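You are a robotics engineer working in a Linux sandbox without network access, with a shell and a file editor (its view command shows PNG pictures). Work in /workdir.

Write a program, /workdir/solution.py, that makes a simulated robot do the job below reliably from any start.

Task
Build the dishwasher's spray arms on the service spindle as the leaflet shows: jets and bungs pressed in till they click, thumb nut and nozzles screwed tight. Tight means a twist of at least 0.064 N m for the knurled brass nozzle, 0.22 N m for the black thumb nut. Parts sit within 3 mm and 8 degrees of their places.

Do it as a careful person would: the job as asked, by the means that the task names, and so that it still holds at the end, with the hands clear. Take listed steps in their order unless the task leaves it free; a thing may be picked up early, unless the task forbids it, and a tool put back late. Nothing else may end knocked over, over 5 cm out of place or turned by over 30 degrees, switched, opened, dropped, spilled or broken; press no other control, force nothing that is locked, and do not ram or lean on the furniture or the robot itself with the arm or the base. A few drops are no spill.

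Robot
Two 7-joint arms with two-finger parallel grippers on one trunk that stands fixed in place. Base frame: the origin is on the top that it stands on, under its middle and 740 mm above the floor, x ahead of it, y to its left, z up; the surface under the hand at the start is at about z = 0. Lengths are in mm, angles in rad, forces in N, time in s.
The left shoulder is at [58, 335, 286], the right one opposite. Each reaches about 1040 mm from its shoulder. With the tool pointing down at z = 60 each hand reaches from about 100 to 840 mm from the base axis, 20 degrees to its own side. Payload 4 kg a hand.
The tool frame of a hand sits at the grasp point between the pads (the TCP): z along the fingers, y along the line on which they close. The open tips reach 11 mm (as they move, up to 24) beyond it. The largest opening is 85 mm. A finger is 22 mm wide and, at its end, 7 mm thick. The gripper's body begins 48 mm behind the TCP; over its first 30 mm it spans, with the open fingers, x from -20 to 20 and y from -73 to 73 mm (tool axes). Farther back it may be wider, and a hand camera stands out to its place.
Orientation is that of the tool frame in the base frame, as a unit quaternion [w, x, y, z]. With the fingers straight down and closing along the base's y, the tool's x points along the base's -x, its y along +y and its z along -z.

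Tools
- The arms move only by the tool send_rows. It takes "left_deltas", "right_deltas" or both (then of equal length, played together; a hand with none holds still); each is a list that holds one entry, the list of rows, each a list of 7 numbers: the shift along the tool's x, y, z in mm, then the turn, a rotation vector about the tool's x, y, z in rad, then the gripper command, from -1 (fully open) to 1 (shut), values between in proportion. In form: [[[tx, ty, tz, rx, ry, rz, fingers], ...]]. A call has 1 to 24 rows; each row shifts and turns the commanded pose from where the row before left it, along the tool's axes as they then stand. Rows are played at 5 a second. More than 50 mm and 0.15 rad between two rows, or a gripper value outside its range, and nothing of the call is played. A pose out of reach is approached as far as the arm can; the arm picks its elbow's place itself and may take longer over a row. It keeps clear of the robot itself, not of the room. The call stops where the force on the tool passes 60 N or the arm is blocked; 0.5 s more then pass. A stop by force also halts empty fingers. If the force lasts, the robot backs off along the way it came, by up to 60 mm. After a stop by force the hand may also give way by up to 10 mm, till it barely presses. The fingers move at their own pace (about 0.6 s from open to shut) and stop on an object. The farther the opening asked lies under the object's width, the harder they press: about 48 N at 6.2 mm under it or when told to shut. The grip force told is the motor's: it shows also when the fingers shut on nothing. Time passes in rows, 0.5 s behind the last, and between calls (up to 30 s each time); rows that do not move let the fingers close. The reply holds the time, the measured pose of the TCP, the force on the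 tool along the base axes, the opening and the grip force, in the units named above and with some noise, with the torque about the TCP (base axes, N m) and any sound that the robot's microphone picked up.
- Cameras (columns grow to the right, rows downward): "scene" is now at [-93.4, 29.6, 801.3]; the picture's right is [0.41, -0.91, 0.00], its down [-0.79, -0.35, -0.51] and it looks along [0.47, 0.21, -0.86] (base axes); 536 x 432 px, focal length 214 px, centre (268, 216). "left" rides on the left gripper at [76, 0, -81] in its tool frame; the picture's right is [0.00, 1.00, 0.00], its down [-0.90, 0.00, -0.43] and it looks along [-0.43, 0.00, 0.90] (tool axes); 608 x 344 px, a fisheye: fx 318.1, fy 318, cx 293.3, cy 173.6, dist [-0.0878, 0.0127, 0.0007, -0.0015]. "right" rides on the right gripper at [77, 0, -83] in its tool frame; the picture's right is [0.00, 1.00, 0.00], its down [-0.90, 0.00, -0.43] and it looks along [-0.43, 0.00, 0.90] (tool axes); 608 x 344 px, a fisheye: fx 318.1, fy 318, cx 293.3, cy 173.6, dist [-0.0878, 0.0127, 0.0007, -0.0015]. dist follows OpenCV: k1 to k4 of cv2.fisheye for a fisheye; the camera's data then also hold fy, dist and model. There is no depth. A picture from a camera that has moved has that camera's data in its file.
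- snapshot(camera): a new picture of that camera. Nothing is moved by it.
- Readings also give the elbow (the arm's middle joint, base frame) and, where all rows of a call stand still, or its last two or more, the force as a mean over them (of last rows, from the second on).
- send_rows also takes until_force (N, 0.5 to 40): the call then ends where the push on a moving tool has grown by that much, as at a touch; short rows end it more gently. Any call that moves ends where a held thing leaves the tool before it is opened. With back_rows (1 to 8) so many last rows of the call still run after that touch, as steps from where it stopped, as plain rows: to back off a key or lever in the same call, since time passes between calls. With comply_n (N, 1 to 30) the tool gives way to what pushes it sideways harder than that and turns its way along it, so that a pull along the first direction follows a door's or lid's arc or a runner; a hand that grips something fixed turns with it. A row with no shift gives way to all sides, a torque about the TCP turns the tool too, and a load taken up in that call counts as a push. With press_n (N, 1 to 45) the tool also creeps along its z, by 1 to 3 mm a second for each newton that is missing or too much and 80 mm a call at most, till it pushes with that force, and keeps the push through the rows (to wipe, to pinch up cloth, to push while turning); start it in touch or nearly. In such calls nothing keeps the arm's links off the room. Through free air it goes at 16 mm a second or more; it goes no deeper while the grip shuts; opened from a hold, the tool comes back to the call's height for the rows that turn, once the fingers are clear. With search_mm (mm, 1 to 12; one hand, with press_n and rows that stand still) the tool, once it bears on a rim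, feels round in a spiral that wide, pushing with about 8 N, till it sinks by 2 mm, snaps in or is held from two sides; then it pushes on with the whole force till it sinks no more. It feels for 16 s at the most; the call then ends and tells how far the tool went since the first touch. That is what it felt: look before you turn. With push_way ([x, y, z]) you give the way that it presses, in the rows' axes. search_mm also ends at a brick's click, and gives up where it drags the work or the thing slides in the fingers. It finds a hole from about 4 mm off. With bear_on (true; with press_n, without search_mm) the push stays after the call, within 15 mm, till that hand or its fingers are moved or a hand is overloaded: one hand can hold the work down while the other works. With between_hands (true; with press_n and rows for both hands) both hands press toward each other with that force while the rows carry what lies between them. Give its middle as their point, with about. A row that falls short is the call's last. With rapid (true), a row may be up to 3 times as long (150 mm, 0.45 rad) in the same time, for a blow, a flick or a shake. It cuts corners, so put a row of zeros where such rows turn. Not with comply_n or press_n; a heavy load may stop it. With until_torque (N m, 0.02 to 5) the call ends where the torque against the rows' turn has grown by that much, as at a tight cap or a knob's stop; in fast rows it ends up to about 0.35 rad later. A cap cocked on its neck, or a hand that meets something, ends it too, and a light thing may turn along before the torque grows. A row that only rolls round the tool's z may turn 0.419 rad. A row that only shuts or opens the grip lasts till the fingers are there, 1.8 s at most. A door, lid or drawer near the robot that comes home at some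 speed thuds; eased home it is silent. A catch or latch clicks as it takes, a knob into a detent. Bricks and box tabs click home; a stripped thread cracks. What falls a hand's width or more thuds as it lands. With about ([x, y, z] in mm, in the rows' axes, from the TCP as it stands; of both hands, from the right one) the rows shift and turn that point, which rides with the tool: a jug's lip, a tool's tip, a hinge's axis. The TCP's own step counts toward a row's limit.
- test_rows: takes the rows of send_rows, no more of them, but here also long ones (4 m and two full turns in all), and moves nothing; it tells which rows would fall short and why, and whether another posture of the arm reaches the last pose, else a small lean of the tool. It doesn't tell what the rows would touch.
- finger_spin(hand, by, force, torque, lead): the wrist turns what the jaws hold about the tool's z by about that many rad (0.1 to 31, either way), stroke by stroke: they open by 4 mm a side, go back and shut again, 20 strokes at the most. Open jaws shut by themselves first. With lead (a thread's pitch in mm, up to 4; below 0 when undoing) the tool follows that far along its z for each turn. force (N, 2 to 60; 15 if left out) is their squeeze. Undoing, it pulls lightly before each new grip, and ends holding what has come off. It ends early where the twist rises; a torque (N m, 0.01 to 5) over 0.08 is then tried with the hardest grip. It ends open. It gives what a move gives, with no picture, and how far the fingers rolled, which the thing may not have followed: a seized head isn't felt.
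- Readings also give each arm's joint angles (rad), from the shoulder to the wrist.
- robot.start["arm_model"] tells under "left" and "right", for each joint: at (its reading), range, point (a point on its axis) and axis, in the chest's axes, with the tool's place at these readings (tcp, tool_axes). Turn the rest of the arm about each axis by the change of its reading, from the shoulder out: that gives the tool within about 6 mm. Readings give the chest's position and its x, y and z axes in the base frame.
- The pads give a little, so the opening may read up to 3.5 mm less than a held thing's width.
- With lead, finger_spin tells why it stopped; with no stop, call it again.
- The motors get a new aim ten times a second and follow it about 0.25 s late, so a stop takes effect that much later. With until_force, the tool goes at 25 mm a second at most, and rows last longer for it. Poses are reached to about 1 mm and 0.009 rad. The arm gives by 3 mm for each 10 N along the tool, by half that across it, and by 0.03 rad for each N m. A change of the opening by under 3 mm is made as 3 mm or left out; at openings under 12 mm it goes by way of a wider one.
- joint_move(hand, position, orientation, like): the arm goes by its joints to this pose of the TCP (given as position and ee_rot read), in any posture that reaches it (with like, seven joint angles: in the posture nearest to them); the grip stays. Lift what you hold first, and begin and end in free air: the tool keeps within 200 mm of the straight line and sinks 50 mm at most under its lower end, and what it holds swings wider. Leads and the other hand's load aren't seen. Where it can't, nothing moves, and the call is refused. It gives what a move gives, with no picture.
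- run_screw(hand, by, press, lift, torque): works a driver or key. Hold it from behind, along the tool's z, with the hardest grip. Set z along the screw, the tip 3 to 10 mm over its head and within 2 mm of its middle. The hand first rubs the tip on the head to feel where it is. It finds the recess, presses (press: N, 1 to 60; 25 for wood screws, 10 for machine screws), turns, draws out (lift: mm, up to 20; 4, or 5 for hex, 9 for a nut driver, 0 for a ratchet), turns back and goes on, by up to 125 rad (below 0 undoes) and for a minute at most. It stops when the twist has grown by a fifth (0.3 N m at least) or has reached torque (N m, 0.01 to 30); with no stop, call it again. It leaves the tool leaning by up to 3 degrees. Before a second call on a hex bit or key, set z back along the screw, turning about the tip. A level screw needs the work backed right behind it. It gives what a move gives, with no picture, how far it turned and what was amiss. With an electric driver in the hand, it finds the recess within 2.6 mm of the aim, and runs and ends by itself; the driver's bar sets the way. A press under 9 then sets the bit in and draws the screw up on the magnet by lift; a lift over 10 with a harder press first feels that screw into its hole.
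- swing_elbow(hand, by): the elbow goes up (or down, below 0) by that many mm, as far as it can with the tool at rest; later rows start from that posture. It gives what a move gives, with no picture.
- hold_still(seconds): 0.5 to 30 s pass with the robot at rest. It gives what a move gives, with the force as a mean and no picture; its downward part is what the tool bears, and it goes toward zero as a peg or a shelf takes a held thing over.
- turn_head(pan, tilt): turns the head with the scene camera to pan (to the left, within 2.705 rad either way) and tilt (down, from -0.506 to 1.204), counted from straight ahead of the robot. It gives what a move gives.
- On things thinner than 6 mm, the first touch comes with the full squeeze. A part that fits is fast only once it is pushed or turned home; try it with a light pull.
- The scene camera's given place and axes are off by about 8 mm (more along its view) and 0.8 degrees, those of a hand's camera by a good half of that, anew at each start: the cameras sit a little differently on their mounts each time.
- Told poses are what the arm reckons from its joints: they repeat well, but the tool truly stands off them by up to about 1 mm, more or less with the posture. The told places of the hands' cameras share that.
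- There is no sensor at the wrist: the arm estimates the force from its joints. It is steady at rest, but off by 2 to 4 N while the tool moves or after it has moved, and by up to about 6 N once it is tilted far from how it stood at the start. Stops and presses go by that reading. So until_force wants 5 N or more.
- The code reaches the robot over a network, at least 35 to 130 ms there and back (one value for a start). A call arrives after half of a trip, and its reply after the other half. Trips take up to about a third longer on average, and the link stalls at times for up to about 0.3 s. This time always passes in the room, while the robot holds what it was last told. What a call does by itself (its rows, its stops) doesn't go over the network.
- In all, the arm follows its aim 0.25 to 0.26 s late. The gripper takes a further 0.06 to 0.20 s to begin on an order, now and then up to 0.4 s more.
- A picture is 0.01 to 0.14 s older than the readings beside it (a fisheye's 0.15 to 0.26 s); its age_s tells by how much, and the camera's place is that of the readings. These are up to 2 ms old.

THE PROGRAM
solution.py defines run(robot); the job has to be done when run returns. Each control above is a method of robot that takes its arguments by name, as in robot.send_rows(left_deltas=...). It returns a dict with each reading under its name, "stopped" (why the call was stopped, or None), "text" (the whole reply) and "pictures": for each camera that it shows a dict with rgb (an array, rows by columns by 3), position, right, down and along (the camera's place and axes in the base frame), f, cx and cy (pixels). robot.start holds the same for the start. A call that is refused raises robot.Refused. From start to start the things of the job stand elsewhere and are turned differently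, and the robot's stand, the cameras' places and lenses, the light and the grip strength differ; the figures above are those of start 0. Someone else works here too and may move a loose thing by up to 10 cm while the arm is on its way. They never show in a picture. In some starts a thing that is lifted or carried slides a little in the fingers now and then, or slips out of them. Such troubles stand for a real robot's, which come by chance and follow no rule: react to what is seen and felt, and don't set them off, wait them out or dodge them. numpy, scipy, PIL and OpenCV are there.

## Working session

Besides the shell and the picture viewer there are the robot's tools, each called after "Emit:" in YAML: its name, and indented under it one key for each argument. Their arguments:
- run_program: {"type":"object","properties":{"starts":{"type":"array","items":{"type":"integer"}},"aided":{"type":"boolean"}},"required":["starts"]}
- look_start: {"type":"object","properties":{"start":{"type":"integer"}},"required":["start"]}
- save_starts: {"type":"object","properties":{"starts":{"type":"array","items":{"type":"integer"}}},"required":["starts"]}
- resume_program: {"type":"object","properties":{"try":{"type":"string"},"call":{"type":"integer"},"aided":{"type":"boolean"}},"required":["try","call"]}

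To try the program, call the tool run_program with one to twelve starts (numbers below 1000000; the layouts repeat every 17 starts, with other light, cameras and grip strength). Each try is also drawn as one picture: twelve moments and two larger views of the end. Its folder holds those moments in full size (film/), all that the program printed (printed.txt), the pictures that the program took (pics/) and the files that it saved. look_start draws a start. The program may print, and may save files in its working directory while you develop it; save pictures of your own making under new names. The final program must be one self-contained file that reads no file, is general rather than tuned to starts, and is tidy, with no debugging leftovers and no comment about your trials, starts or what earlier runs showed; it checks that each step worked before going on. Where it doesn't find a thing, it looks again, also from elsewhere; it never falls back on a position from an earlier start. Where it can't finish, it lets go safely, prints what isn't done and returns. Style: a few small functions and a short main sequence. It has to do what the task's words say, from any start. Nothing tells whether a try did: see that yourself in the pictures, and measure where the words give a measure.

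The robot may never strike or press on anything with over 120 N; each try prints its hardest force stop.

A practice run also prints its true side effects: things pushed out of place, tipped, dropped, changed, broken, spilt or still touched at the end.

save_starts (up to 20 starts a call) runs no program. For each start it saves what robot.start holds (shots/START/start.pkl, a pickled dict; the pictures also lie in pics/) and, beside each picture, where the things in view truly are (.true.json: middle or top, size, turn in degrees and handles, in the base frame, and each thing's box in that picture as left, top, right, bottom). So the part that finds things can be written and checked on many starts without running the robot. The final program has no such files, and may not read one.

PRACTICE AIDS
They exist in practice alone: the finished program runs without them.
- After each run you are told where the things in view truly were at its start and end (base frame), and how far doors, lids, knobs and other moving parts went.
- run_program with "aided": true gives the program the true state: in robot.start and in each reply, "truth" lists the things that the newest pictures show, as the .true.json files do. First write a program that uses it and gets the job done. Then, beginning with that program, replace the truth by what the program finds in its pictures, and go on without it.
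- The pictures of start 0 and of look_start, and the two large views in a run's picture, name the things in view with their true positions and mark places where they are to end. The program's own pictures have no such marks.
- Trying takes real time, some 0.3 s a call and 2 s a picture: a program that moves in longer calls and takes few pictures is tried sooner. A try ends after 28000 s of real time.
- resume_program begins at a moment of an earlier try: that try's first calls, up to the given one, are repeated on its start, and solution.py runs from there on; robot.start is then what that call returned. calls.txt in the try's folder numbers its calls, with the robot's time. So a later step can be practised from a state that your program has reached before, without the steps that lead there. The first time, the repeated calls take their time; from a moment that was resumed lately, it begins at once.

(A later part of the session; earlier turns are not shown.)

```bash
cd /workdir && sed -n 620,1260p sol.py
```

```text
        self.warm = (red - blue) / (self.light + 0.1)
        bench = (1 - self.share("any")) * self.seen
        self.light /= (cv2.blur(self.light * bench, (61, 61)) + 0.03) / (cv2.blur(bench, (61, 61)) + 0.03)

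    def free_field(self, rgb):
        """The pixels inside the lens circle that the fingers leave free."""
        free = np.ones(rgb.shape[:2], np.uint8)
        _, labels = cv2.connectedComponents((cv2.blur(rgb, (3, 3)).max(2) < 6).astype(np.uint8))
        free[np.isin(labels, labels[[0, 0, -1, -1], [0, -1, 0, -1]]) & (labels > 0)] = 0
        balls = carried(self.arm.pose, hand_balls(round(self.arm.opening))[:-len(HAND)])
        sizes = (balls[:, 3] + 4) * self.focal[0] / np.linalg.norm(balls[:, :3] - self.pose[:3, 3], axis=1)
        for (u, v), size in zip(self.project(balls[:, :3]), sizes):
            cv2.circle(free, (int(u), int(v)), int(size), 0, -1)
        return free

    def hide(self, solids):
        """Leaves out of the picture what some solids cover."""
        corners = np.array(list(product((-1, -0.5, 0, 0.5, 1), (-1, 1), (-1, 1))))[:, None]
        for middle, half, radius in solids:
            pixels = self.project(apply(middle, (corners * half + circle(radius + 1.5, 12)).reshape(-1, 3)))
            cv2.fillConvexPoly(self.seen, cv2.convexHull(pixels.astype(np.int32)), 0)

    @staticmethod
    def bench_colour(pixels):
        pixels = pixels[::5] + 1
        tint = pixels / pixels[:, 1:2]
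        green = (pixels[:, 1] > 45) & (tint[:, 0] < 1.03) & (tint[:, 2] < 0.95) & (tint[:, 0] + tint[:, 2] < 1.8)
        if green.sum() < 200:
            return np.float32([125, 138, 107])
        return np.median(tint[green], 0) * np.percentile(pixels[green, 1], 70).astype(np.float32)

    @property
    def pose(self):
        return self.mount @ self.arm.lens

    def project(self, points):
        pose = self.pose
        local = (points - pose[:3, 3]) @ pose[:3, :3]
        out = np.hypot(local[..., 0], local[..., 1]) + 1e-9
        tilt = np.minimum(np.arctan2(out, local[..., 2]), 1.5)
        return local[..., :2] * (tilt * np.polyval(self.bend, tilt ** 2) / out)[..., None] * self.focal + self.centre

    def drowns(self, colour, point):
        """Tells whether a white part would be lost in the glare round a point."""
        pixels = self.project(point + circle(26, 18))[None]
        return colour == "white" and np.sum(sample(self.seen, pixels) * np.sign(sample(self.light, pixels) - 1.6)) > 0

    def share(self, colour):
        """How well each pixel has a colour: 0 for not at all, 1 or more for clearly."""
        purple, warm, light = self.purple, self.warm, self.light
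        if colour == "blue":
            return ramp(-warm, 0.25, 0.7)
        if colour == "red":
            return ramp(purple, 0.22, 0.42) * ramp(warm, 0.2, 0.6)
        if colour == "brass":
            return ramp(warm - 3 * purple, 0.25, 0.85)
        if colour == "wood":
            return ramp(warm, 0.2, 0.5)
        if colour == "any":
            return np.maximum(ramp(purple, 0.02, 0.11), ramp(np.abs(warm), 0.2, 0.5))
        plain = ramp(np.abs(warm), 0.5, 0.3)
        if colour == "black":
            sheen = ramp(cv2.blur(purple, (3, 3)), 0.025, 0.09) * plain * ramp(light, 1.05, 0.8)
            return np.maximum(sheen, -np.log(np.clip(light, 0.05, 1)) / 0.9)
        if colour == "white":
            return ramp(purple, 0.04, 0.105) * plain * np.log(np.maximum(light / 0.7, 1)) / 0.5
        return ramp(purple, 0.05, 0.125)


def sample(image, pixels):
    return cv2.remap(image, pixels.astype(np.float32), None, cv2.INTER_LINEAR)


def outline(view, kind, pose):
    """Points on a thing's silhouette, their pixels, and the way out of it there."""
    eye, hulls, found = view.pose[:3, 3], [], []
    for piece in kind.pieces:
        corners = apply(pose, piece)
        if kind.colour in MIRRORING and (abs(pose[2, 2]) > 0.8 or not kind.round):
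            corners = corners[((piece - kind.middle) * np.round(pose[2, :3]) > 0).any(1)]
        if not len(corners):
            continue
        flat = ((corners - eye)[:, :2] * eye[2] / (eye[2] - corners[:, 2:])).astype(np.float32)
        order = cv2.convexHull(flat, returnPoints=False).ravel()
        hulls.append(np.column_stack([corners, flat])[[*order, order[0]]])
    for hull in hulls:
        along = np.append(0, np.linalg.norm(np.diff(hull[:, 3:], axis=0), axis=1).cumsum())
        stops = np.linspace(0, along[-1], int(min(along[-1] / 1.5, 150)), endpoint=False)
        points = np.column_stack([np.interp(stops, along, column) for column in hull.T])
        pixels = view.project(points[:, :3])
        ways = unit(np.roll(pixels, -1, 0) - np.roll(pixels, 1, 0))[:, ::-1] * [-1, 1]
        outer = [all(cv2.pointPolygonTest(other[:, 3:].astype(np.float32), point[3:].tolist(), False) < 0
                     for other in hulls if other is not hull) for point in points]
        found.append(np.column_stack([points[:, :3], pixels, ways])[outer])
    return np.split(np.vstack(found), [3, 5], 1)


def edges(view, share, kind, pose, within):
    """For the visible points of the silhouette: how far out the picture's edge lies, and how clear it is."""
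    points, pixels, ways = outline(view, kind, pose)
    steps = np.arange(-within - 3, within + 3.1, 0.25)
    lines = pixels[:, None] + ways[:, None] * steps[:, None]
    seen = sample(view.seen, lines[:, len(steps) // 2 + np.array([-8, 8])]).min(1) > 0.99
    slope = np.arange(-12, 13) * np.exp(-(np.arange(-12, 13) / 6.5) ** 2)
    drop = -ndimage.correlate1d(sample(share, lines), slope / slope[13:].sum())[:, 12:-12]
    drop *= sample(view.seen, lines)[:, 12:-12]
    best = (drop * (1 - 0.4 * (steps[12:-12] / within) ** 2)).argmax(1)
    return points[seen], ways[seen], steps[12:-12][best][seen], drop[np.arange(len(best)), best][seen], seen.mean()


def match(kind, pose, shares):
    """How clearly a thing shows at a pose, from 0 to 1; shares holds the colour's share for each view."""
    clear, weights, most = [], [], 0
    for view, share in shares.items():
        ray = view.pose[:3, 3] - pose[:3, 3]
        zoom = max(0.75 * view.focal[0] / np.linalg.norm(ray), 1)
        _, _, miss, drop, seen = edges(view, share, kind, pose, round(5 * zoom) / 2)
        most = max(most, seen if kind.round else 1)
        if len(miss) > 10:
            glare = np.clip(np.median(miss) / zoom, -1.25, 0.5)
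            clear += list(ramp(drop, 0.1, 0.65) * np.exp(-(miss / zoom - glare) ** 2))
            weights += [unit(ray)[2] ** 2 / (ray @ ray)] * len(miss)
    return np.average(clear, weights=weights) * min(0.3 + most, 1) if len(clear) > 15 else 0.0


def fit(kind, pose, shares, within=(6, 3, 1.5), roam=50, rise=0.1, lean=0.2, lens_of=None):
    """Lays a thing's silhouette on the edges in the pictures, searching so many mm to either side.

    roam, rise and lean tell how far its place, height and tilt may give.
    With lens_of, that arm's camera mount is fitted too.
    """
    lens = [8, 8, 8, 0.02, 0.02, 0.02] if lens_of else [1e-6] * 6
    stiff = np.array([roam, roam, rise, np.radians(lean), np.radians(lean), roam / 100, *lens, 1]) ** -2.0
    total = np.zeros(13)
    for span in within:
        middle, rows, misses, clear = apply(pose, kind.middle), [], [], []
        for view, share in shares.items():
            eye, axes = view.pose[:3, 3], view.pose[:3, :3]
            width = round(max(span * view.focal[0] / np.linalg.norm(eye - middle), 2))
            points, ways, miss, drop, _ = edges(view, share, kind, pose, width)
            moves = view.project(points[:, None] + np.eye(3)) - view.project(points)[:, None]
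            slope = np.einsum("nkj,nj->nk", moves, ways)
            rows.append(np.column_stack([slope, np.cross(points - middle, slope), -slope @ axes,
                                         -np.cross(points - eye, slope) @ axes, np.ones(len(points))]))
            misses.append(miss)
            clear.append(ramp(drop, 0.15, 0.6))
        rows, misses, clear = np.vstack(rows), np.concatenate(misses) - total[12], np.concatenate(clear)
        step = np.zeros(13)
        for tolerance in span * np.array([2, 1, 0.6, 0.4, 0.4]):
            weights = clear / (1 + ((misses - rows @ step) / tolerance) ** 2) ** 2
            pull = rows.T @ (weights * misses) - stiff * total
            step = np.linalg.solve(rows.T * weights @ rows + np.diag(stiff), pull)
        total += step
        pose = frame(middle + step[:3], Rotation.from_rotvec(step[3:6]).as_matrix()) @ shift(*-middle) @ pose
        if lens_of:
            lens_of.lens = lens_of.lens @ frame(step[6:9], Rotation.from_rotvec(step[9:12]).as_matrix())
    return pose


# ---------------------------------------------------------------- finding things

PLAN = np.stack(np.meshgrid(np.arange(-20, 760, 2.0), np.arange(-800, 1100, 2.0), [0], indexing="ij"), -1)[:, :, 0]


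def plan_of(kind, views, measure):
    """A measure of a kind's colour all over the bench, as seen from above."""
    level = PLAN + UP * (kind.height if kind.colour in MIRRORING else 11)
    total, weights = np.zeros(PLAN.shape[:2], np.float32), 0.02
    for view in views:
        pixels = view.project(level)
        seen = sample(view.seen, pixels)
        weight = seen * unit(view.pose[:3, 3] - level)[..., 2].astype(np.float32) ** 4
        total, weights = total + weight * measure(sample(view.share(kind.colour), pixels), seen), weights + weight
    return total / weights


def roundness(radius, plan, seen):
    """For each place of a plan: on how much of a circle round it the colour falls off sharply."""
    slopes, votes = np.dstack(np.gradient(plan)), 0
    for way in circle(1, 16)[:, :2].astype(np.float32):
        drop = ramp(slopes @ -way, 0, 0.15) * seen
        steps = [np.round(way * (radius + more) / -2).astype(int) for more in (-2, 0, 2)]
        votes += np.max([np.roll(drop, step, (0, 1)) for step in steps], 0)
    return votes / 16


def likeness(kind, plan, a):
    """For each place of a plan: how much more colour lies on a kind's footprint than around it."""
    size = int(kind.span / 2) + 9
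    body = np.zeros((2 * size + 1,) * 2, np.uint8)
    corners = apply(turn("z", a), np.vstack(kind.pieces))[:, 1::-1] / 2 + size
    cv2.fillConvexPoly(body, cv2.convexHull(corners.round().astype(np.int32)), 1)
    away = ndimage.distance_transform_edt(1 - body)
    rim = (away > 2) & (away < 7)
    return cv2.filter2D(plan, -1, body / body.sum() - rim / rim.sum())


def spots(kind, views, least=0.15):
    """Places (x, y, heading) at which the pictures look like a kind, best first."""
    headings = [0] if kind.round else np.arange(-90, 90, 5)
    if kind.round and kind.colour in COLOURLESS:     # the stand's plate can be as white or as black
        scores = [plan_of(kind, views, partial(roundness, kind.width / 2))]
    else:
        plan = plan_of(kind, views, lambda share, _: share)
        scores = [likeness(kind, plan, a) for a in headings]
    best = np.max(scores, 0)
    peaks = np.argwhere((best == ndimage.maximum_filter(best, int(kind.width / 2))) & (best > least))
    return [(*PLAN[i, j, :2], headings[np.argmax([score[i, j] for score in scores])])
            for i, j in sorted(peaks, key=lambda peak: -best[tuple(peak)])]


def settled(kind, axis, degrees):
    """A thing turned about its middle and let down onto the bench."""
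    pose = turn(axis, degrees) @ shift(*-kind.middle)
    return shift(z=-apply(pose, np.vstack(kind.pieces))[:, 2].min()) @ pose


def turned_over(kind):
    return shift(z=kind.height) @ turn("x", 180)


def rolled_up(pose):
    """A round part's pose, turned about its axis so that its own x points up as far as it can."""
    return pose @ turn("z", heading(pose[2]))


def leans(kind, pose):
    """Tells whether a part rests aslant, which is hard to read from pictures."""
    if not kind.round:
        return 0.1 < abs(pose[2, 1]) < 0.95
    return bool(kind.leans) and 0.3 < abs(pose[2, 2]) < 0.87


def rests(kind, ground):
    """The ways a thing may have come to rest at a place."""
    if not kind.round:
        on_edge = [ground @ turn("y", taper) @ settled(kind, "x", 90) for taper in (-2, 0, 2) if kind.hold]
        return [ground, *on_edge, *(ground @ settled(kind, "x", roll) for roll in kind.leans)]
    headed = len(kind.pieces) > 1
    return [ground] + [ground @ turned_over(kind)] * headed + [
        ground @ turn("z", a) @ settled(kind, "y", -tilt)
        for tilt, a in product((90, *kind.leans), range(0, 360 if headed else 180, 45))]


def floor_at(things, point):
    """The height of what a part at a point lies on."""
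    return max([0] + [thing.kind.height for thing in things if not thing.kind.hold and thing.inside(point) > -3])


def clearest(views, colour, point, count=4):
    """The views that show a point best, each with its share of a colour."""
    rays = {view: view.pose[:3, 3] - point for view in views
            if sample(view.seen, view.project(point[None, None]))[0, 0] and not view.drowns(colour, point)}
    ranked = sorted(rays, key=lambda view: np.linalg.norm(rays[view]) / unit(rays[view])[2])
    return {view: view.share(colour) for view in ranked[:count]}


def right_way_round(kind, pose, views):
    """A lying part's pose or its reverse, whichever the pictures favour one by one."""
    reverse = pose @ turned_over(kind)
    singles = [{view: share} for view, share in clearest(views, kind.colour, pose[:3, 3], 6).items()]
    return max(pose, reverse, key=lambda p: sum(match(kind, fit(kind, p, one, (4, 3, 1.5)), one) for one in singles))


def right_way_up(kind, pose, views):
    """A spray arm's pose or the one turned over, whichever has the holes of its top where the pictures show them."""
    hole = np.vstack([circle(radius, 12) for radius in (1.5, 3, 4.5, 6)])

    def shown(pose, view, x):
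        points = apply(pose, hole + [x, 0, kind.height])
        pixels, facing = view.project(points)[None], max(unit(view.pose[:3, 3] - points[0]) @ pose[:3, 2], 0)
        marks = np.log(sample(view.light, pixels) + 0.05).std() + sample(view.share("blue"), pixels).mean()
        return sample(view.seen, pixels).min() * facing * (marks - 0.12)

    holes = JET_HOLES if kind is WASH_ARM else NOZZLE_HOLES
    return max(pose, pose @ turned_over(kind), key=lambda p: sum(shown(p, view, x) for view in views for x in holes))


def collar_line(middle, views):
    """How dark a line the slanting views show where the collar of a thumb nut on its head would stand."""
    arc = np.roll(circle(11.3, 48), 5, 0)[:11] + UP * 6.75
    arcs, depths = arc + np.outer(np.arange(-6, 6.1, 0.5), [1, 0, 0])[:, None], []
    for view in views:
        ray = view.pose[:3, 3] - middle
        if angle(ray, UP) > 18:
            pixels = view.project(middle + apply(turn("z", heading(ray)), arcs))
            light = np.log(sample(view.light, pixels) + 0.02).mean(1)
            depths.append(max((np.minimum(light[:-12], light[12:]) - light[6:-6]).max(), 0))
< truncated lines 289-332 >
...pose, score = leaning, better
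    if kind.round:
        return rolled_up(pose), score
    return pose if leans(kind, pose) else right_way_up(kind, pose, shares), score


def detect(kind, count, views, things, allowed):
    """Up to so many things of a kind that are none of the known things."""
    def free(x, y, others):
        solids = [s for t in others if t.loose or not kind.round or kind.colour in COLOURLESS for s in t.solids]
        return clearance(np.array([x, y, 12 if kind.round else 10, 3.0]), solids) > 0

    places = [spot for spot in spots(kind, views) if allowed(*spot[:2]) and free(*spot[:2], things)]
    candidates, found = [identify(kind, views, spot, things) for spot in places[:count + 5]], []
    for pose, score in sorted(candidates, key=lambda pair: -pair[1]):
        if score > 0.45 and len(found) < count and free(*apply(pose, kind.middle)[:2], found):
            found.append(Thing(kind, pose, kind.hold > 0, tuple(views), score))
    return found


def covered(thing):
    """The cells of the bench under a thing and just around it."""
    local = np.abs(apply(inv(thing.pose), FLOOR + thing.middle * UP) - thing.kind.middle)
    return (local < thing.kind.size / 2 + 12).all(-1)


def clutter(views, things):
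    """How high something may stand on each cell of the bench, leaving out the known things."""
    benches = {view: cv2.erode(np.uint8((cv2.blur(view.share("any"), (3, 3)) < 0.3) * view.seen), np.ones((5, 5)))
               for view in views}
    heights, standing = np.zeros(FLOOR.shape[:2]), np.ones(FLOOR.shape[:2], bool)
    for thing in things:
        standing &= ~covered(thing)
    for z in np.arange(CELL / 2, TALLEST, CELL):
        for view, bench in benches.items():
            u, v = np.clip(view.project(FLOOR[standing] + UP * z), 0, np.subtract(bench.shape[::-1], 1)).astype(int).T
            standing[standing] = bench[v, u] == 0
        heights += standing * CELL
    heights = np.where(heights > CELL, heights, ndimage.grey_opening(heights, 3))
    past_ends = np.sum(heights == 0, 0) < 10    # there is room for a hand, but no ground for a part
    return np.where(past_ends & np.any([sample(view.seen, view.project(FLOOR)) for view in views], 0), CELL, heights)


# ---------------------------------------------------------------- planning

TRAVEL = 155    # the height of the finger tips on their way from one place to the next
HOVER = 45      # how far above a grip the hand looks at the thing
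STANDOFF = 130  # how far from a held thing the other hand begins to reach for it
SKIM = 1.3      # the finger tips' distance from what a thing lies on
SIDES = np.eye(4), turn("z", 180)   # the two ways round of a grip


@dataclass
class Grip:
    pose: np.ndarray    # of the tool in the thing's frame
    width: float
    cost: float = 0
    entry: float = 0    # how far the hand comes in from the side, to reach under something
    lays: bool = False  # it serves to lay a part down that stands on its head
    give: float = 0     # how much narrower the thing may get by turning between the fingers

    @property
    def free_foot(self):
        """How far the thing's foot stands out below the fingers."""
        return apply(self.pose, [[x, 0, reach(self.width)] for x in (-PAD, PAD)])[:, 2].min()


@dataclass
class Descent:
    """How an arm brings its hand straight down to a pose."""
    arm: Arm
    pose: np.ndarray
    top: np.ndarray
    joints: np.ndarray
    opening: float
    cost: float
    aside: np.ndarray   # from the pose to where the hand comes down


def cheapest(options):
    return min(filter(None, options), key=lambda option: option.cost, default=None)


def pinch(width, tilt, x, z):
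    """The tool leaning by tilt from z towards x, with the lower corner of the finger tips at (x, z)."""
    return shift(x, 0, z) @ turn("y", tilt) @ DOWN @ shift(PAD, 0, -reach(width))


def stance(kind, pose):
    """1 for a part that stands upright, -1 for one upside down, 0 for one on its side."""
    return 0 if leans(kind, pose) else round(pose[2, 2])


def aliases(kind, pose):
    """The poses in which a thing looks the same."""
    if stance(kind, pose) or not kind.round:
        return [pose @ turn("z", a) for a in range(0, 360, 10 if kind.round else 180)]
    return [pose] if len(kind.pieces) > 1 else [pose, pose @ turned_over(kind)]


def upright_grip(kind):
    return Grip(pinch(kind.width, 0, PAD, kind.hold), kind.width)


def building_grips(kind, up):
    """Grips that leave the foot of a part in some stance free."""
    width = kind.width
    if not kind.round:
        return [Grip(pinch(width, tilt, x + PAD, kind.hold), width, abs(x) / 60 + abs(tilt) / 40)
                for tilt, x in product((0, 20, 35), (-70, -40, -25, 25, 40, 70)) if up == 1]
    if up == 1:
        return [upright_grip(kind)] + [
            Grip(pinch(width, tilt, x, kind.hold) @ side, width, tilt / 50)
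            for (tilt, x), side in product(((18, 7), (32, 4), (45, 3)), SIDES)]
    return [Grip(pinch(width, tilt, 2 * PAD * np.cos(np.radians(tilt)) - width / 2 + SKIM, z), width, 0.5 * (z < 8))
            for tilt, z in ((58, 5.5), (65, 5.5), (69, 8.5), (74, 8.5), (80, 8.5)) if up == 0]


def standing_grips(kind, end, height):
    """Grips from above and from ever farther aside, at a height over the end that a round part stands on."""
    slants = (0, PAD, 0), (32, 4, 25), (45, 3, 50), (58, 0, 50), (70, -2, 50)
    return [Grip(end @ pinch(kind.width, tilt, x, height) @ side, kind.width, 2 + tilt / 50, entry)
            for (tilt, x, entry), side in product(slants, SIDES)]


def roll_of(pose):
    """How far a spray arm is rolled about its length."""
    return np.degrees(np.arctan2(abs(pose[2, 1]), pose[2, 2]))


def rolled_grips(kind, pose):
    """Grips from straight above on a spray arm that does not lie on its underside."""
    attitude, aslant = settled(kind, "x", roll_of(pose)), leans(kind, pose)
    _, width, height = np.ptp(apply(attitude, kind.pieces[0]), axis=0)
    tips, give = (3, width - kind.height) if aslant else (height - 12, 0)
    return [Grip(inv(attitude) @ pinch(width, 0, x + PAD, tips) @ side, width, abs(x) / 30, give=give)
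            for x, side in product((20, -20, 40, -40, 70, -70, 85, -85), SIDES)]


def moving_grips(kind, pose):
    """Grips that only serve to take a part somewhere else."""
    up = stance(kind, pose)
    if not kind.round:
        return building_grips(kind, up) or rolled_grips(kind, pose)
    if up == 1:
        return building_grips(kind, up) + standing_grips(kind, np.eye(4), kind.height / 2)
    if up == -1:
        laying = pinch(kind.width, 135, SKIM - kind.width / 2, kind.height - 17)
        grips = [Grip(laying @ side, kind.width, lays=True) for side in SIDES]
        return grips + standing_grips(kind, turned_over(kind), 5)
    corners, grips = np.vstack(kind.pieces), []
    slants = (0, 11), (0, 16), (10, 9), (15, 16), (20, 6), (30, 4), (40, 2), (55, 0), (68, -2), (78, -3)
    for a, (tilt, x), side in product(range(0, 360, 15), slants, SIDES):
        ground = shift(-kind.width / 2, 0, 0.55 * kind.height) @ turn("y", 90) @ turn("z", a)
        across = apply(inv(ground), corners)[:, 1]
        width = np.ptp(across)
        for roll in (0, 12, -12) if tilt < 20 else (0,):
            axle = ground @ shift(0, across.min() + width / 2, kind.width / 2) @ turn("x", roll)
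            grips.append(Grip(axle @ pinch(width, tilt, x, SKIM + abs(roll) / 3 - kind.width / 2) @ side, width,
                              tilt / 50 + (x > PAD) / 2 + abs(roll) / 10 + 1.5 * (a % 90 > 0) + 0.7 * (a % 180 > 0),
                              entry=50 * (tilt > 50)))
    return grips


def alike(a, b):
    """Tells whether two tool poses put the fingers in about the same place."""
    return np.linalg.norm((a - b)[:3, 3]) < 6 and a[:3, 2] @ b[:3, 2] > 0.99 and abs(a[:3, 1] @ b[:3, 1]) > 0.98


def descent(scene, arm, pose, grip, thing=None, near=None):
    """How an arm gets its fingers round a thing for a grip at a pose, in a posture near some joint angles, or None."""
    near = arm.joints if near is None else near
    gap, aside = partial(scene.gap, skip=thing), unit(pose[:3, 2] * [-1, -1, 0]) * grip.entry
    foot = shift(*aside) @ pose
    top = shift(z=max(TRAVEL - apply(pose, UP * reach(grip.width))[2], 60)) @ foot
    way = [top, shift(z=HOVER) @ foot, pose]
    if not np.isfinite(arm.posture(way, near)[1]):
        return None
    for spare in (14, 7) if grip.width else (0,):
        hand = hand_balls(round(grip.width + spare))
        if gap(carried([shift(*aside * i / 5) @ pose for i in range(5 if grip.entry else 1)], hand)) < 0.2:
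            continue
        room = gap(carried([shift(z=h) @ foot for h in (4, 12, 25, 45, 70, 100)], hand))
        if room > (4 if spare > 7 else 1.2):
            joints, effort = arm.posture(way, near, gap)
            cost = grip.cost + effort + 0.4 * max(5 - room, 0) + 0.4 * (spare == 7) + scene.whim()
            cost += 2 * sum(alike(pose, miss) for miss in scene.misses)
            return None if joints is None else Descent(arm, pose, top, joints, grip.width + spare, cost, aside)
    return None


def descent_to(scene, arm, grip, kind, pose, thing=None, near=None):
    """The best descent that puts a grip on a thing at a pose."""
    return cheapest(descent(scene, arm, alias @ grip.pose, grip, thing, near) for alias in aliases(kind, pose))


@dataclass
class Carry:
    thing: Thing
    grip: Grip
    take: Descent
    leave: Descent

    @property
    def cost(self):
        return self.take.cost + self.leave.cost + 0.7 * self.take.arm.parked


def seatings(scene, seat, up):
    """For a part in some stance: the grips with which it can be seated, each with its descent."""
    options = [(grip, descent_to(scene, arm, grip, seat.kind, seat.pose(scene.stand, seat.lowest(grip))))
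               for arm, grip in product(scene.ready, building_grips(seat.kind, up))]
    return sorted((option for option in options if option[1]), key=lambda option: option[1].cost)


def best_carry(scene, thing, pose, options):
    """The best way to take a thing from a pose to its seat, or None."""
    best = None
    for grip, leave in options:
        if best is None or leave.cost + grip.cost < best.cost:
            take = descent_to(scene, leave.arm, grip, thing.kind, pose, thing, leave.joints)
            best = cheapest([best, take and Carry(thing, grip, take, leave)])
    return best


def plan_building(scene, seat, things):
    """The best way to take one of some things straight to a seat, or None."""
    stances = {thing: stance(seat.kind, thing.pose) for thing in things if not leans(seat.kind, thing.pose)}
    options = {up: seatings(scene, seat, up) for up in set(stances.values())}
    return cheapest(best_carry(scene, thing, thing.pose, options[up]) for thing, up in stances.items())


def free_grounds(scene, arm, thing):
    """For each free place on the bench, roomy ones first, the ways in which a thing could be turned there."""
    kind, y = thing.kind, scene.stand.middle[1]
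    places = np.array(list(product(range(180 if kind.round else 120, 521, 30), y + np.arange(-390, 391, 30), [0])))
    effort = (np.abs(np.linalg.norm((places - arm.shoulder)[:, :2], axis=1) - 430)
              + 0.4 * np.linalg.norm(places - thing.middle, axis=1))
    headings = range(0, 360, 360 if kind.round and stance(kind, thing.pose) == 1 else 30)
    for x_spare, y_spare in (40, 40), (10, 25):
        x_half, y_half = kind.span + x_spare, (kind.span if kind.round else kind.width / 2) + y_spare
        footprint = fill((-x_half, x_half), (-y_half, y_half), (3, 19), 8)
        for place in places[effort.argsort()]:
            grounds = [shift(*place) @ turn("z", a) for a in headings]
            grounds = [ground for ground in grounds if scene.gap(carried(ground, footprint), thing) > 2]
            if grounds:
                yield grounds


def leaving_attitudes(kind, pose, grip):
    """How a part is let go, and how it is taken up later; a spray arm on its edge is leant till it falls flat."""
    up = stance(kind, pose)
    if not kind.round:
        return settled(kind, "x", roll_of(pose) if leans(kind, pose) else 45 * (up == 0)), np.eye(4)
    if up == 0 or grip.lays:
        return [settled(kind, "y", -90)] * 2
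    return np.eye(4) if up == 1 else turned_over(kind), np.eye(4)


def counter_grip(kind, grip):
    """The other hand's grip on a spray arm, from its other face."""
    return turn("z", 180) @ turned_over(kind) @ grip


def plan_leaving(scene, take, thing, grip, seat):
    """The best descent that leaves a thing on the free bench, such that it can be taken from there to a seat.

    A spray arm that lies upside down is left there by the other hand.
    """
    kind, arm, near = thing.kind, take.arm, take.joints
    if stance(kind, thing.pose) == -1 and not kind.round:
        arm, near, grip = scene.other(arm), None, replace(grip, pose=counter_grip(kind, grip.pose))
    first, later = leaving_attitudes(kind, thing.pose, grip)
    options = seatings(scene, seat, stance(kind, later))
    places = list(islice(free_grounds(scene, arm, thing), 90))
    for grounds in places[::max(len(places) // 30, 1)]:
        leaves = []
        for ground in grounds:
            leave = descent_to(scene, arm, grip, kind, ground @ first, thing, near)
            onward = leave and best_carry(scene, thing, ground @ later, options)
            if onward:
                leave.cost += onward.cost
                leaves.append(leave)
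        if leaves:
            return cheapest(leaves)
    return None


def plan_meeting(scene, giver, taker, across):
    """Where one hand holds its load out to the other, which comes in from across: both tool poses and postures."""
    gap, plans = partial(scene.gap, skip=giver.load), []
    for x, y, z, a, roll in product((300, 400, 500), (0, 120, -120), (200, 280, 360), (0, 30, -30), range(0, 360, 90)):
        pose = shift(x, y, z) @ turn("z", a) @ turn("x", 90 * np.sign(giver.shoulder[1])) @ turn("z", roll)
        ways = [pose, pose @ shift(z=-STANDOFF)], [pose @ across @ shift(z=-STANDOFF), pose @ across]
        if min(gap(carried(way, bulk(arm))) for way, arm in zip(ways, (giver, taker))) > 20:
            first, effort = giver.posture(ways[0], giver.joints, gap)
            second, more = taker.posture(ways[1], taker.joints, gap)
            plans.append((effort + more + z / 100 + scene.whim(), (pose, first), (ways[1][0], second)))
    cost, *plan = min(plans, key=lambda plan: plan[0], default=[np.inf])
    if not np.isfinite(cost):
        raise Setback("the hands find no place to meet")
    return plan


def plan_moving(scene, thing, seat):
    """A way to move a thing to where it is easier to take, or None."""
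    takes = []
    for grip in sorted(moving_grips(thing.kind, thing.pose), key=lambda grip: grip.cost):
        if len(takes) > 3 and grip.cost > min(cost for cost, _, _ in takes):
            break
```

```bash
cd /workdir && sed -n 1260,1810p sol.py
```

```text
            break
        for arm in scene.ready:
            take = descent_to(scene, arm, grip, thing.kind, thing.pose, thing)
            if take:
                takes.append((take.cost + 0.7 * arm.parked, grip, take))
    for _, grip, take in sorted(takes, key=lambda option: option[0])[:4]:
        leave = plan_leaving(scene, take, thing, replace(grip, entry=0), seat)
        if leave:
            return Carry(thing, grip, take, leave)
    return None


# ---------------------------------------------------------------- looking

OVERVIEW = [(340, 380, 0), (300, 700, 45), (560, 640, 30), (640, 330, 0), (580, 40, -20), (330, 60, -45)]
STOCK = {BIG_BLOCK: 1, SMALL_BLOCK: 1, WASH_ARM: 1, RINSE_ARM: 1,
         JET: 6, BUNG: 2, NOZZLE: 2, RING: 1, SLEEVE: 1, NUT: 1}


def look(arm):
    time.sleep(0.3)     # pictures lag behind the arm
    return View(arm, arm.robot.snapshot(camera=arm.side)["pictures"][arm.side])


def camera_over(point, height, side, lean=0):
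    """Tool poses from which the hand's camera sees a point from a side, from above or leaning down to it."""
    over = shift(*point[:2]) @ turn("z", side) @ turn("y", lean) @ shift(z=height)
    return [over @ turn("y", tilt) @ shift(45) @ CAMERA_AHEAD for tilt in (0, -15, 15)]


def overview(scene, arm):
    """Pictures of the bench before one arm, from above all that may stand on it."""
    views, mirror = [], np.sign(arm.shoulder[1])
    for x, y, a in OVERVIEW:
        if not scene.stand or abs(y * mirror - scene.stand.middle[1]) < 600:
            if scene.visit(arm, [shift(x, y * mirror, TALLEST + 55) @ turn("z", a * mirror) @ CAMERA_AHEAD]):
                views.append(look(arm))
    return views


def find_stand(scene, views):
    for spot in spots(PLATE, views, 0.6):
        pose, score = identify(PLATE, views, spot, [])
        if score > 0.3:
            ahead = heading(pose[:, 0]) + 180 * (pose[0, 0] < 0)
            scene.stand = Thing(PLATE, shift(*pose[:2, 3]) @ turn("z", ahead), loose=False)
            return scene.things.append(scene.stand)


def calibrate(scene, arm, views):
    """Learns how the camera sits on the hand from the stand's outline; returns the pictures that can be trusted."""
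    stand, close = scene.stand, []
    out = unit((stand.middle - arm.shoulder) * [1, 1, 0])
    for side, height in ((135, 190), (45, 230), (-45, 190), (-135, 230)):
        if any(scene.visit(arm, camera_over(stand.middle - out * back, height, heading(out) + side))
               for back in (0, 90, 170)):
            close.append(look(arm))
    if len(close) < 3:
        return []
    shares = {view: view.share(PLATE.colour) for view in views + close}
    pose = fit(PLATE, stand.pose, shares, (12, 8, 5, 3, 2, 1.5, 1.5), 0.02 if scene.ready else 50, 0.01, 0.01, arm)
    if match(PLATE, pose, shares) < 0.5:
        return []
    stand.pose = pose
    scene.ready.append(arm)
    return views + close


def in_work_area(scene, middle, far, x, y):
    """Tells whether a place near a point belongs to this job, rather than to the next one or to the leaflet."""
    i, j = np.round((np.array([x, y]) - CORNER[:2]) / CELL).astype(int)
    near = np.hypot(x - middle[0], y - middle[1]) < far
    return near and abs(y - scene.stand.middle[1]) < 520 and scene.heights[i, j] < 100


def survey(scene):
    """Finds the stand, the parts, and what else is in the way."""
    views = []
    for arm in scene.arms:
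        arm.nudge(UP * max(TALLEST + 55 - arm.pose[2, 3], 0), 40)
    for arm in scene.arms:
        if not scene.stand or np.linalg.norm((scene.stand.middle - arm.shoulder)[:2]) < 830:
            scene.use(arm)
            wide = overview(scene, arm)
            if not scene.stand:
                find_stand(scene, wide)
            if scene.stand:
                scene.set_clutter(clutter(views + wide, scene.things))
                views += calibrate(scene, arm, wide)
    if not scene.ready:
        raise Setback("the stand is not to be seen")
    scene.set_clutter(clutter(views, scene.things))
    for view in views:
        view.hide(scene.fixtures)
    anywhere = partial(in_work_area, scene, scene.stand.middle, np.inf)
    for kind, count in STOCK.items():
        scene.things += detect(kind, count, views, scene.things, anywhere)
    scene.set_clutter(clutter(views, scene.things))
    for kind, count in STOCK.items():
        if kind.hold:
            scene.lost += [Thing(kind, scene.stand.pose)] * (count - sum(thing.kind is kind for thing in scene.things))


def glance(scene, point, side, lean):
    """A picture of a place on the bench, by whichever arm gets there."""
    for arm in sorted(scene.ready, key=lambda arm: np.linalg.norm(point - arm.shoulder) + 300 * arm.parked):
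        out = unit((point - arm.shoulder) * [1, 1, 0])
        scene.use(arm)
        arm.asked = FULL
        for height, along in product((200, 280), (0, 90, -90, 170)):
            if scene.visit(arm, camera_over(point + out * along, height, side + (0 if lean else heading(out)), lean)):
                arm.fingers(FULL)
                return [look(arm)]
    return []


def lookalikes(scene, kind):
    """The solids of known things that the colour does not tell from a kind."""
    return [s for thing in scene.things for s in thing.solids
            if thing.kind.colour == kind.colour or kind.colour == "grey" and thing.kind.colour in COLOURLESS]


def seek(scene, lost):
    """Looks for a lost thing: near its last place, under the spray arms, and all over the bench."""
    kind, near = lost.kind, lost.middle
    looks = [(np.array([x, scene.stand.middle[1] + y, 0]), (60, -60), 0)
             for x, y in product((210, 450), range(-400, 401, 200))]
    looks += [(apply(scene.stand.pose @ SPINDLE, [0, y, 0]), (155, 205), 40) for y in (70, -70)]
    looks.sort(key=lambda item: np.linalg.norm(item[0] - near))
    found = []
    for place, sides, lean in [(near * [1, 1, 0], (60, -60), 0), *looks]:
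        views = [view for side in sides for view in glance(scene, place, side + 10 * scene.whim(), lean)]
        views += lost.views
        for view in views:
            view.hide(scene.fixtures + lookalikes(scene, kind))
        for middle, far in (near, 15), (place, 110 if lean else 190):
            found += detect(kind, 1, views, scene.things, partial(in_work_area, scene, middle, far))
        if any(thing.score > 0.7 for thing in found):
            break
    if not found:
        raise Setback(f"a {kind.name} is not to be found")
    thing = max(found, key=lambda thing: thing.score)
    thing.sure = np.linalg.norm(thing.middle - near) < 3
    scene.things.append(thing)
    scene.set_clutter(scene.heights * ~(covered(thing) & (scene.heights < 60)))


def close_look(scene, arm, thing):
    """Mends a thing's pose by a picture from just above it; returns the move that the hand's aim needs."""
    kind, before, view = thing.kind, thing.pose, look(arm)
    view.hide(scene.fixtures)
    close, views = {view: view.share(kind.colour)}, (*thing.views, view)
    if len(edges(view, close[view], kind, before, 1)[0]) < 20 or view.drowns(kind.colour, thing.middle):
        return np.eye(4)
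    pose = fit(kind, before, close, (6, 4, 2, 1.5))
    there = match(kind, pose, close) > 0.45
    if kind.round:
        there = there and (thing.sure or not lies_otherwise(scene, kind, pose, views))
        spin = Rotation.align_vectors([pose[:3, 2]], [before[:3, 2]])[0].as_matrix()
        pose = frame(apply(pose, kind.middle), spin) @ shift(*-thing.middle) @ before
    else:
        pose = fit(kind, pose, clearest(views, kind.colour, thing.middle, 6) or close, (6, 3, 1.5))
    if there and np.linalg.norm(apply(pose, kind.middle) - thing.middle) < (5 if kind.round else 3):
        thing.pose = pose
    elif not thing.sure:
        thing.gone, thing.views = True, (view,)
        raise Setback(f"the {kind.name} does not lie as it did")
    return thing.pose @ inv(before)


def lies_otherwise(scene, kind, pose, views):
    """Tells whether the pictures favour another attitude for a round part."""
    other, score = identify(kind, views, (*apply(pose, kind.middle)[:2], 0), scene.things)
    if other is None or len(views) < 2:
        return False
    tilt = angle(other[:3, 2], pose[:3, 2])
    if tilt > 150:
        return len(kind.pieces) > 1 and (abs(pose[2, 2]) < 0.5 or kind is NUT)
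    return tilt > 15 and score > match(kind, pose, clearest(views, kind.colour, pose[:3, 3])) + 0.03


def has_slid(scene, arm):
    """Tells by a picture whether a small coloured part has slid along the finger pads."""
    view, kind = look(arm), arm.load.kind
    view.seen[:] = 1
    view.hide([s for thing in scene.things if thing.kind is kind and not thing.loose for s in thing.solids])
    share = ramp(view.share(kind.colour), 0, 0.3) * view.seen + (1 - view.seen) / 2
    slides, steps = np.arange(-12, 13), np.arange(-14, 15, 2)
    scores = np.zeros(len(slides))
    for i, slide in enumerate(slides):
        points, pixels, ways = outline(view, kind, arm.pose @ shift(slide) @ inv(arm.grip))
        between = np.abs(apply(inv(arm.pose), points)[:, 1]) < kind.width / 4
        lines = pixels[between, None] + ways[between, None] * steps[:, None]
        scores[i] = np.mean(-np.sign(steps) * sample(share, lines))
    return scores.max() > scores[np.abs(slides) <= 3].max() + 0.05


# ---------------------------------------------------------------- handling

def come_over(scene, way, height):
    """Brings the hand to a height above the end of a descent."""
    arm = way.arm
    scene.use(arm)
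    depth = scene.leeway(arm, way.top) if arm.load else 0
    if not scene.travel(arm, shift(z=-depth) @ way.top, arm.raised(way.joints, -depth) if depth else way.joints):
        raise Setback(f"no free way for the {arm.side} arm")
    if not arm.load:
        arm.asked = way.opening
    if not arm.glide(shift(*way.aside + UP * height) @ way.pose, 25):
        raise Setback("something is in the hand's way")


def rise(arm, height=TRAVEL):
    """Takes the hand up into free air, the way that it came."""
    if arm.aside.any():
        aside, arm.aside = arm.aside, np.zeros(3)
        arm.nudge(aside + UP * 2, 5)
    tips = apply(arm.pose, UP * reach(arm.opening))[2]
    if tips < height - 5:
        arm.nudge(UP * 12, 6)
        arm.nudge(UP * max(height - tips - 12, 0), 25)


def reach_round(arm, pose, aside):
    """Brings the open fingers round a thing; tells whether they got there."""
    if arm.lower(shift(*aside) @ pose) > 4.5:
        return False
    if arm.reply["stopped"]:
        arm.nudge(UP)
    if aside.any():
        arm.aside = aside
        arm.glide(pose, 4, until_force=8)
    return np.linalg.norm((arm.pose - pose)[:3, 3]) < 5


def take(scene, carry):
    way, thing, grip = carry.take, carry.thing, carry.grip
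    arm = way.arm
    come_over(scene, way, HOVER)
    pose = way.pose if grip.give else close_look(scene, arm, thing) @ way.pose
    thing.views, thing.sure, thing.gone = (), False, True
    arm.glide(shift(*way.aside + UP * (thing.kind.height + 6)) @ pose, 15)
    least = 0.8 * min(thing.kind.width, grip.width - grip.give)
    if not (reach_round(arm, pose, way.aside) and arm.close_on(grip.width, least)):
        scene.misses.append(pose)
        arm.fingers(way.opening)
        raise Setback(f"the fingers missed the {thing.kind.name}")
    if not thing.kind.round:
        arm.fingers(0)
    arm.load_up(thing, grip.pose, way)
    thing.gone = False
    rise(arm, TRAVEL - scene.leeway(arm, way.top))


def let_go(arm, opening):
    if arm.load:
        arm.unload()
    arm.fingers(opening)
    rise(arm)


def hand_over(scene, carry):
    """Passes a spray arm from one hand to the other, which turns it over."""
    giver, taker, thing, width = carry.take.arm, carry.leave.arm, carry.thing, carry.grip.width
    grip = counter_grip(thing.kind, giver.grip)
    offer, wait = plan_meeting(scene, giver, taker, inv(giver.grip) @ grip)
    offered = scene.travel(giver, *offer)
    thing.pose, thing.gone = giver.pose @ inv(giver.grip), True
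    if not (offered and scene.travel(taker, *wait)):
        raise Setback("the hands find no way to each other")
    taker.fingers(width + 20)
    caught = taker.glide(thing.pose @ grip, 10, until_force=12) and taker.close_on(width, 0.8 * width)
    if caught:
        taker.fingers(0)
        taker.load_up(giver.unload(), grip, carry.leave)
    free = giver if caught else taker
    free.fingers(width + 20)
    free.glide(free.pose @ shift(z=-STANDOFF), 15)
    if not caught:
        raise Setback(f"the other hand missed the {thing.kind.name}")


def put_down(scene, leave):
    """Leaves the held thing on the bench."""
    arm, thing = leave.arm, leave.arm.load
    come_over(scene, leave, 18)
    pose = shift(*leave.aside) @ leave.pose
    arm.lower(shift(z=-1) @ pose)
    if abs(pose[2, 1]) > 0.5:
        arm.aside, thing.gone = -25 * pose[:3, 2], True
    let_go(arm, leave.opening)
    thing.pose = pose @ inv(arm.grip)


def feel_in(arm, goal):
    """Feels for the hole that the held part bears beside, and sets it straight again; tells whether it went in."""
    sank = "sank" in (arm.press(12, search_mm=7)["stopped"] or "")
    if angle(arm.pose[:3, 1], goal[:3, 1]) + angle(arm.pose[:3, 2], goal[:3, 2]) > 1.5:
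        arm.glide(shift(*((arm.pose - goal) @ inv(arm.grip))[:3, 3]) @ goal)
    return sank


def wiggle(arm):
    """Turns a spray arm to and fro on the spindle; tells whether it dropped between the stand's cheeks."""
    pivot, height = apply(inv(arm.grip), [0, 0, 0]), arm.pose[2, 3]
    for degrees in (1, -2, 3.5, -5):
        rows = [[0, 0, 0, *np.radians(degrees) / 8 * arm.pose[2, :3]]] * 8
        arm.press(6, rows, about=pivot.tolist())
        if height - arm.pose[2, 3] > 3:
            return True
    return False


def work_down(arm, seat, goal, depth, above):
    """Brings a part from so far above a goal down to it, so deep below the rim, feeling its way wherever it catches."""
    limit = min(depth - 4, 5)
    while above > limit:
        found = feel_in(arm, goal) or (not seat.kind.round and 5 < arm.pose[2, 3] - goal[2, 3] < 18 and wiggle(arm))
        before, above = above, arm.lower(shift(z=goal[2, 3] - 2 - arm.pose[2, 3]) @ arm.pose) - 2
        limit = min(depth - (0 if found else 2), 5)
        if above > max(limit, before - 5):
            raise Setback(f"the {seat.kind.name} does not go down")


def regrip(seat):
    """Has a part put back and taken anew, unless that was done twice already."""
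    if seat.slides < 2:
        seat.slides += 1
        raise Setback(f"the {seat.kind.name} has slid in the fingers")


def bring_in(scene, carry, seat):
    """Takes the held part onto the spindle or into its hole."""
    arm, goal, depth = carry.leave.arm, carry.leave.pose, seat.rim - seat.lowest(carry.grip)
    come_over(scene, carry.leave, depth + 10)
    if seat.in_arm and has_slid(scene, arm):
        regrip(seat)
    arm.fingers(0)
    above = arm.lower(shift(z=-2) @ goal) - 2
    if above > depth + 4.5:
        regrip(seat)
    work_down(arm, seat, goal, depth, above)


def fell_in(carry):
    """Feels whether a part that slipped out right over its seat has landed there."""
    way, width = carry.leave, carry.grip.width
    arm = way.arm
    if not carry.thing.gone or np.linalg.norm((arm.pose - way.pose)[:2, 3]) > 10:
        return False
    arm.fingers(way.opening)
    there = arm.glide(shift(z=arm.pose[2, 3] - way.pose[2, 3]) @ way.pose) and arm.lower(way.pose) < 3
    there = there and arm.close_on(width, width - 2.5)
    arm.fingers(way.opening)
    return there


def insert(scene, carry, seat):
    """Leaves the held part on the spindle or in its hole."""
    seat.clicks, seat.turned = scene.clicks, 0
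    try:
        bring_in(scene, carry, seat)
    except Setback:
        if not fell_in(carry):
            raise
    seat.part, carry.thing.loose, carry.thing.gone = carry.thing, False, False
    let_go(carry.leave.arm, carry.leave.opening)
    seat.part.pose = seat.pose(scene.stand, seat.rest)


def descent_on(scene, part, grip, sweep=0):
    """The best descent on a seated part; with sweep, the hand needs room to turn by so much either way."""
    ways = [descent(scene, arm, alias @ grip.pose, grip, part)
            for arm, alias in product(scene.ready, aliases(part.kind, part.pose))]
    for way in filter(None, ways):
        way.cost += 0.7 * way.arm.parked
        if sweep:
            swept = [way.pose @ turn("z", a) for a in np.linspace(-sweep, sweep, sweep // 8)]
            way.cost += max(4 - scene.gap(carried(swept, hand_balls(round(way.opening))), part), 0)
    if not any(ways):
        raise Setback(f"no hand gets at the {part.kind.name}")
    return cheapest(ways)


def clear_seat(scene, seat):
    """Picks up a part that has missed its seat, if it still lies there, to be put back on the bench."""
    kind, part, grip = seat.kind, seat.part, upright_grip(seat.kind)
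    seat.part, part.loose, part.gone = None, True, True
    empty_hands(scene)
    way = descent_on(scene, part, replace(grip, width=kind.width + 22))
    arm, leave = way.arm, plan_leaving(scene, way, part, grip, seat)
    come_over(scene, way, kind.height + 4)
    if leave and arm.lower(way.pose) < 3 and arm.close_on(2 * kind.span, 0.6 * kind.width):
        arm.load_up(part, grip.pose, leave)
    else:
        arm.fingers(way.opening)


def press_home(scene, seat):
    """Presses on a part's head with shut fingers till it clicks."""
    way = descent_on(scene, seat.part, Grip(pinch(0, 0, PAD, seat.kind.height), 0))
    arm = way.arm
    come_over(scene, way, 10)
    if abs(arm.lower(shift(z=-6) @ way.pose) - 5.5) > 4.5 and scene.clicks == seat.clicks:
        raise Misplaced(f"the {seat.kind.name} does not stand in its hole")
    for force in (25, 35, 45):
        if scene.clicks == seat.clicks or force == 25:
            arm.press(force, np.zeros((8, 6)))
    for _ in range(6):
        if scene.clicks == seat.clicks and arm.force[2] < 53:
            arm.nudge(arm.force * [0.1, 0.1, 0] - UP * 1.5, 0.8)
    rise(arm)
    if scene.clicks == seat.clicks:
        raise Setback(f"the {seat.kind.name} does not click")


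def screw_tight(scene, seat):
    """Turns a part down its thread till the twist rises."""
    kind = seat.kind
    way = descent_on(scene, seat.part, upright_grip(kind), 180)
    arm, whole = way.arm, 2 * np.pi * (seat.rest - seat.home) / seat.lead
    come_over(scene, way, kind.height + 4)
    if arm.lower(way.pose) > 3:
        raise Misplaced(f"the {kind.name} stands askew")
    arm.fingers(0)
    if not -3 < arm.opening - kind.width < 1.2:
        arm.fingers(way.opening)
        raise Misplaced(f"the {kind.name} is not on its thread")
    tight, limit = False, seat.turned + 1.4 * whole
    for _ in range(8):
        if not tight and seat.turned < limit:
            reply = arm.do("finger_spin", hand=arm.side, by=25, force=15, lead=seat.lead, torque=seat.twist)
            rolled = reply.get("fingers rolled", 0)
            seat.turned += rolled
            tight = "twist" in (reply["stopped"] or "") and rolled < 2
    arm.fingers(way.opening)
    rise(arm)
    if not tight and seat.turned > 2.5 * whole:
        raise Misplaced(f"the {kind.name} does not take its thread")
    if not tight or seat.turned < 0.7 * whole:
        raise Setback(f"the {kind.name} does not screw tight")


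# ---------------------------------------------------------------- the job

TRIES = 12


def move_aside(scene, things, seat):
    """Takes one of some things to the free bench, if need be from closer and closer to the clutter."""
    for margin, thing in product((CELL / 2, 0, -CELL / 2, -CELL), things):
        scene.margin = margin
        carry = plan_moving(scene, thing, seat)
        scene.margin = CELL / 2
        if carry:
            take(scene, carry)
            thing.gone = leans(thing.kind, thing.pose)
            if carry.leave.arm is not carry.take.arm:
                hand_over(scene, carry)
            return put_down(scene, carry.leave)
    for thing in things:
        thing.gone, thing.views = True, ()
    raise Setback(f"no hand gets at the {seat.kind.name}")


def empty_hands(scene):
    """Lifts the hands into free air, and puts back what they hold."""
    for arm in scene.arms:
        rise(arm)
        if arm.load:
            thing = arm.load
            put_down(scene, arm.origin)
            thing.gone = True


def recover(scene):
    """Gets the hands empty and finds again what has gone astray."""
    empty_hands(scene)
    scene.lost += [thing for thing in scene.things if thing.gone]
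    scene.things = [thing for thing in scene.things if not thing.gone]
    while scene.lost:
        seek(scene, scene.lost[0])
        scene.lost.pop(0)


def persist(scene, seat, step):
    """Does a step, and after a setback tries it again."""
    for scene.setbacks in range(TRIES):
        try:
            recover(scene)
            return step(scene, seat)
        except Setback as setback:
            if scene.setbacks == TRIES - 1:
                raise
            print(f"Trying again, as {setback}.")


def clear_stand(scene, seat):
    """Moves the parts of a kind off the stand, before the spray arms cover them."""
    for thing in list(scene.things):
        if thing.loose and thing.kind is seat.kind and scene.stand.inside(thing.middle) > 0:
            move_aside(scene, [thing], seat)


def fit_part(scene, seat):
    for _ in range(3):
        if seat.part is None:
            things = [thing for thing in scene.things if thing.loose and thing.kind is seat.kind]
            carry = plan_building(scene, seat, things)
            if carry:
                take(scene, carry)
                insert(scene, carry, seat)
            else:
                move_aside(scene, things, seat)
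                recover(scene)
    if seat.part is None:
        raise Setback(f"the {seat.kind.name} cannot be brought to its place")
    try:
        if seat.home < seat.rest:
            (screw_tight if seat.lead else press_home)(scene, seat)
    except Misplaced:
        clear_seat(scene, seat)
        raise
    seat.part.pose = seat.pose(scene.stand, seat.home)


def withdraw(scene):
    """Lets go of all and draws the hands back."""
    with suppress(Setback):
        empty_hands(scene)
    for arm in scene.arms:
        with suppress(Setback):
            if arm.load:
                arm.lower(shift(z=-arm.pose[2, 3]) @ arm.pose)
                let_go(arm, arm.opening + 14)
            scene.park(arm)


def run(robot):
    scene, todo = Scene([Arm(robot, "left"), Arm(robot, "right")]), leaflet()
    try:
        survey(scene)
        for seat in {seat.kind: seat for seat in todo}.values():
            persist(scene, seat, clear_stand)
        while todo:
            persist(scene, todo[0], fit_part)
            todo.pop(0)
    except Setback as setback:
        print(f"Stopped, as {setback}. Not done:", ", ".join(seat.kind.name for seat in todo))
    withdraw(scene)
```

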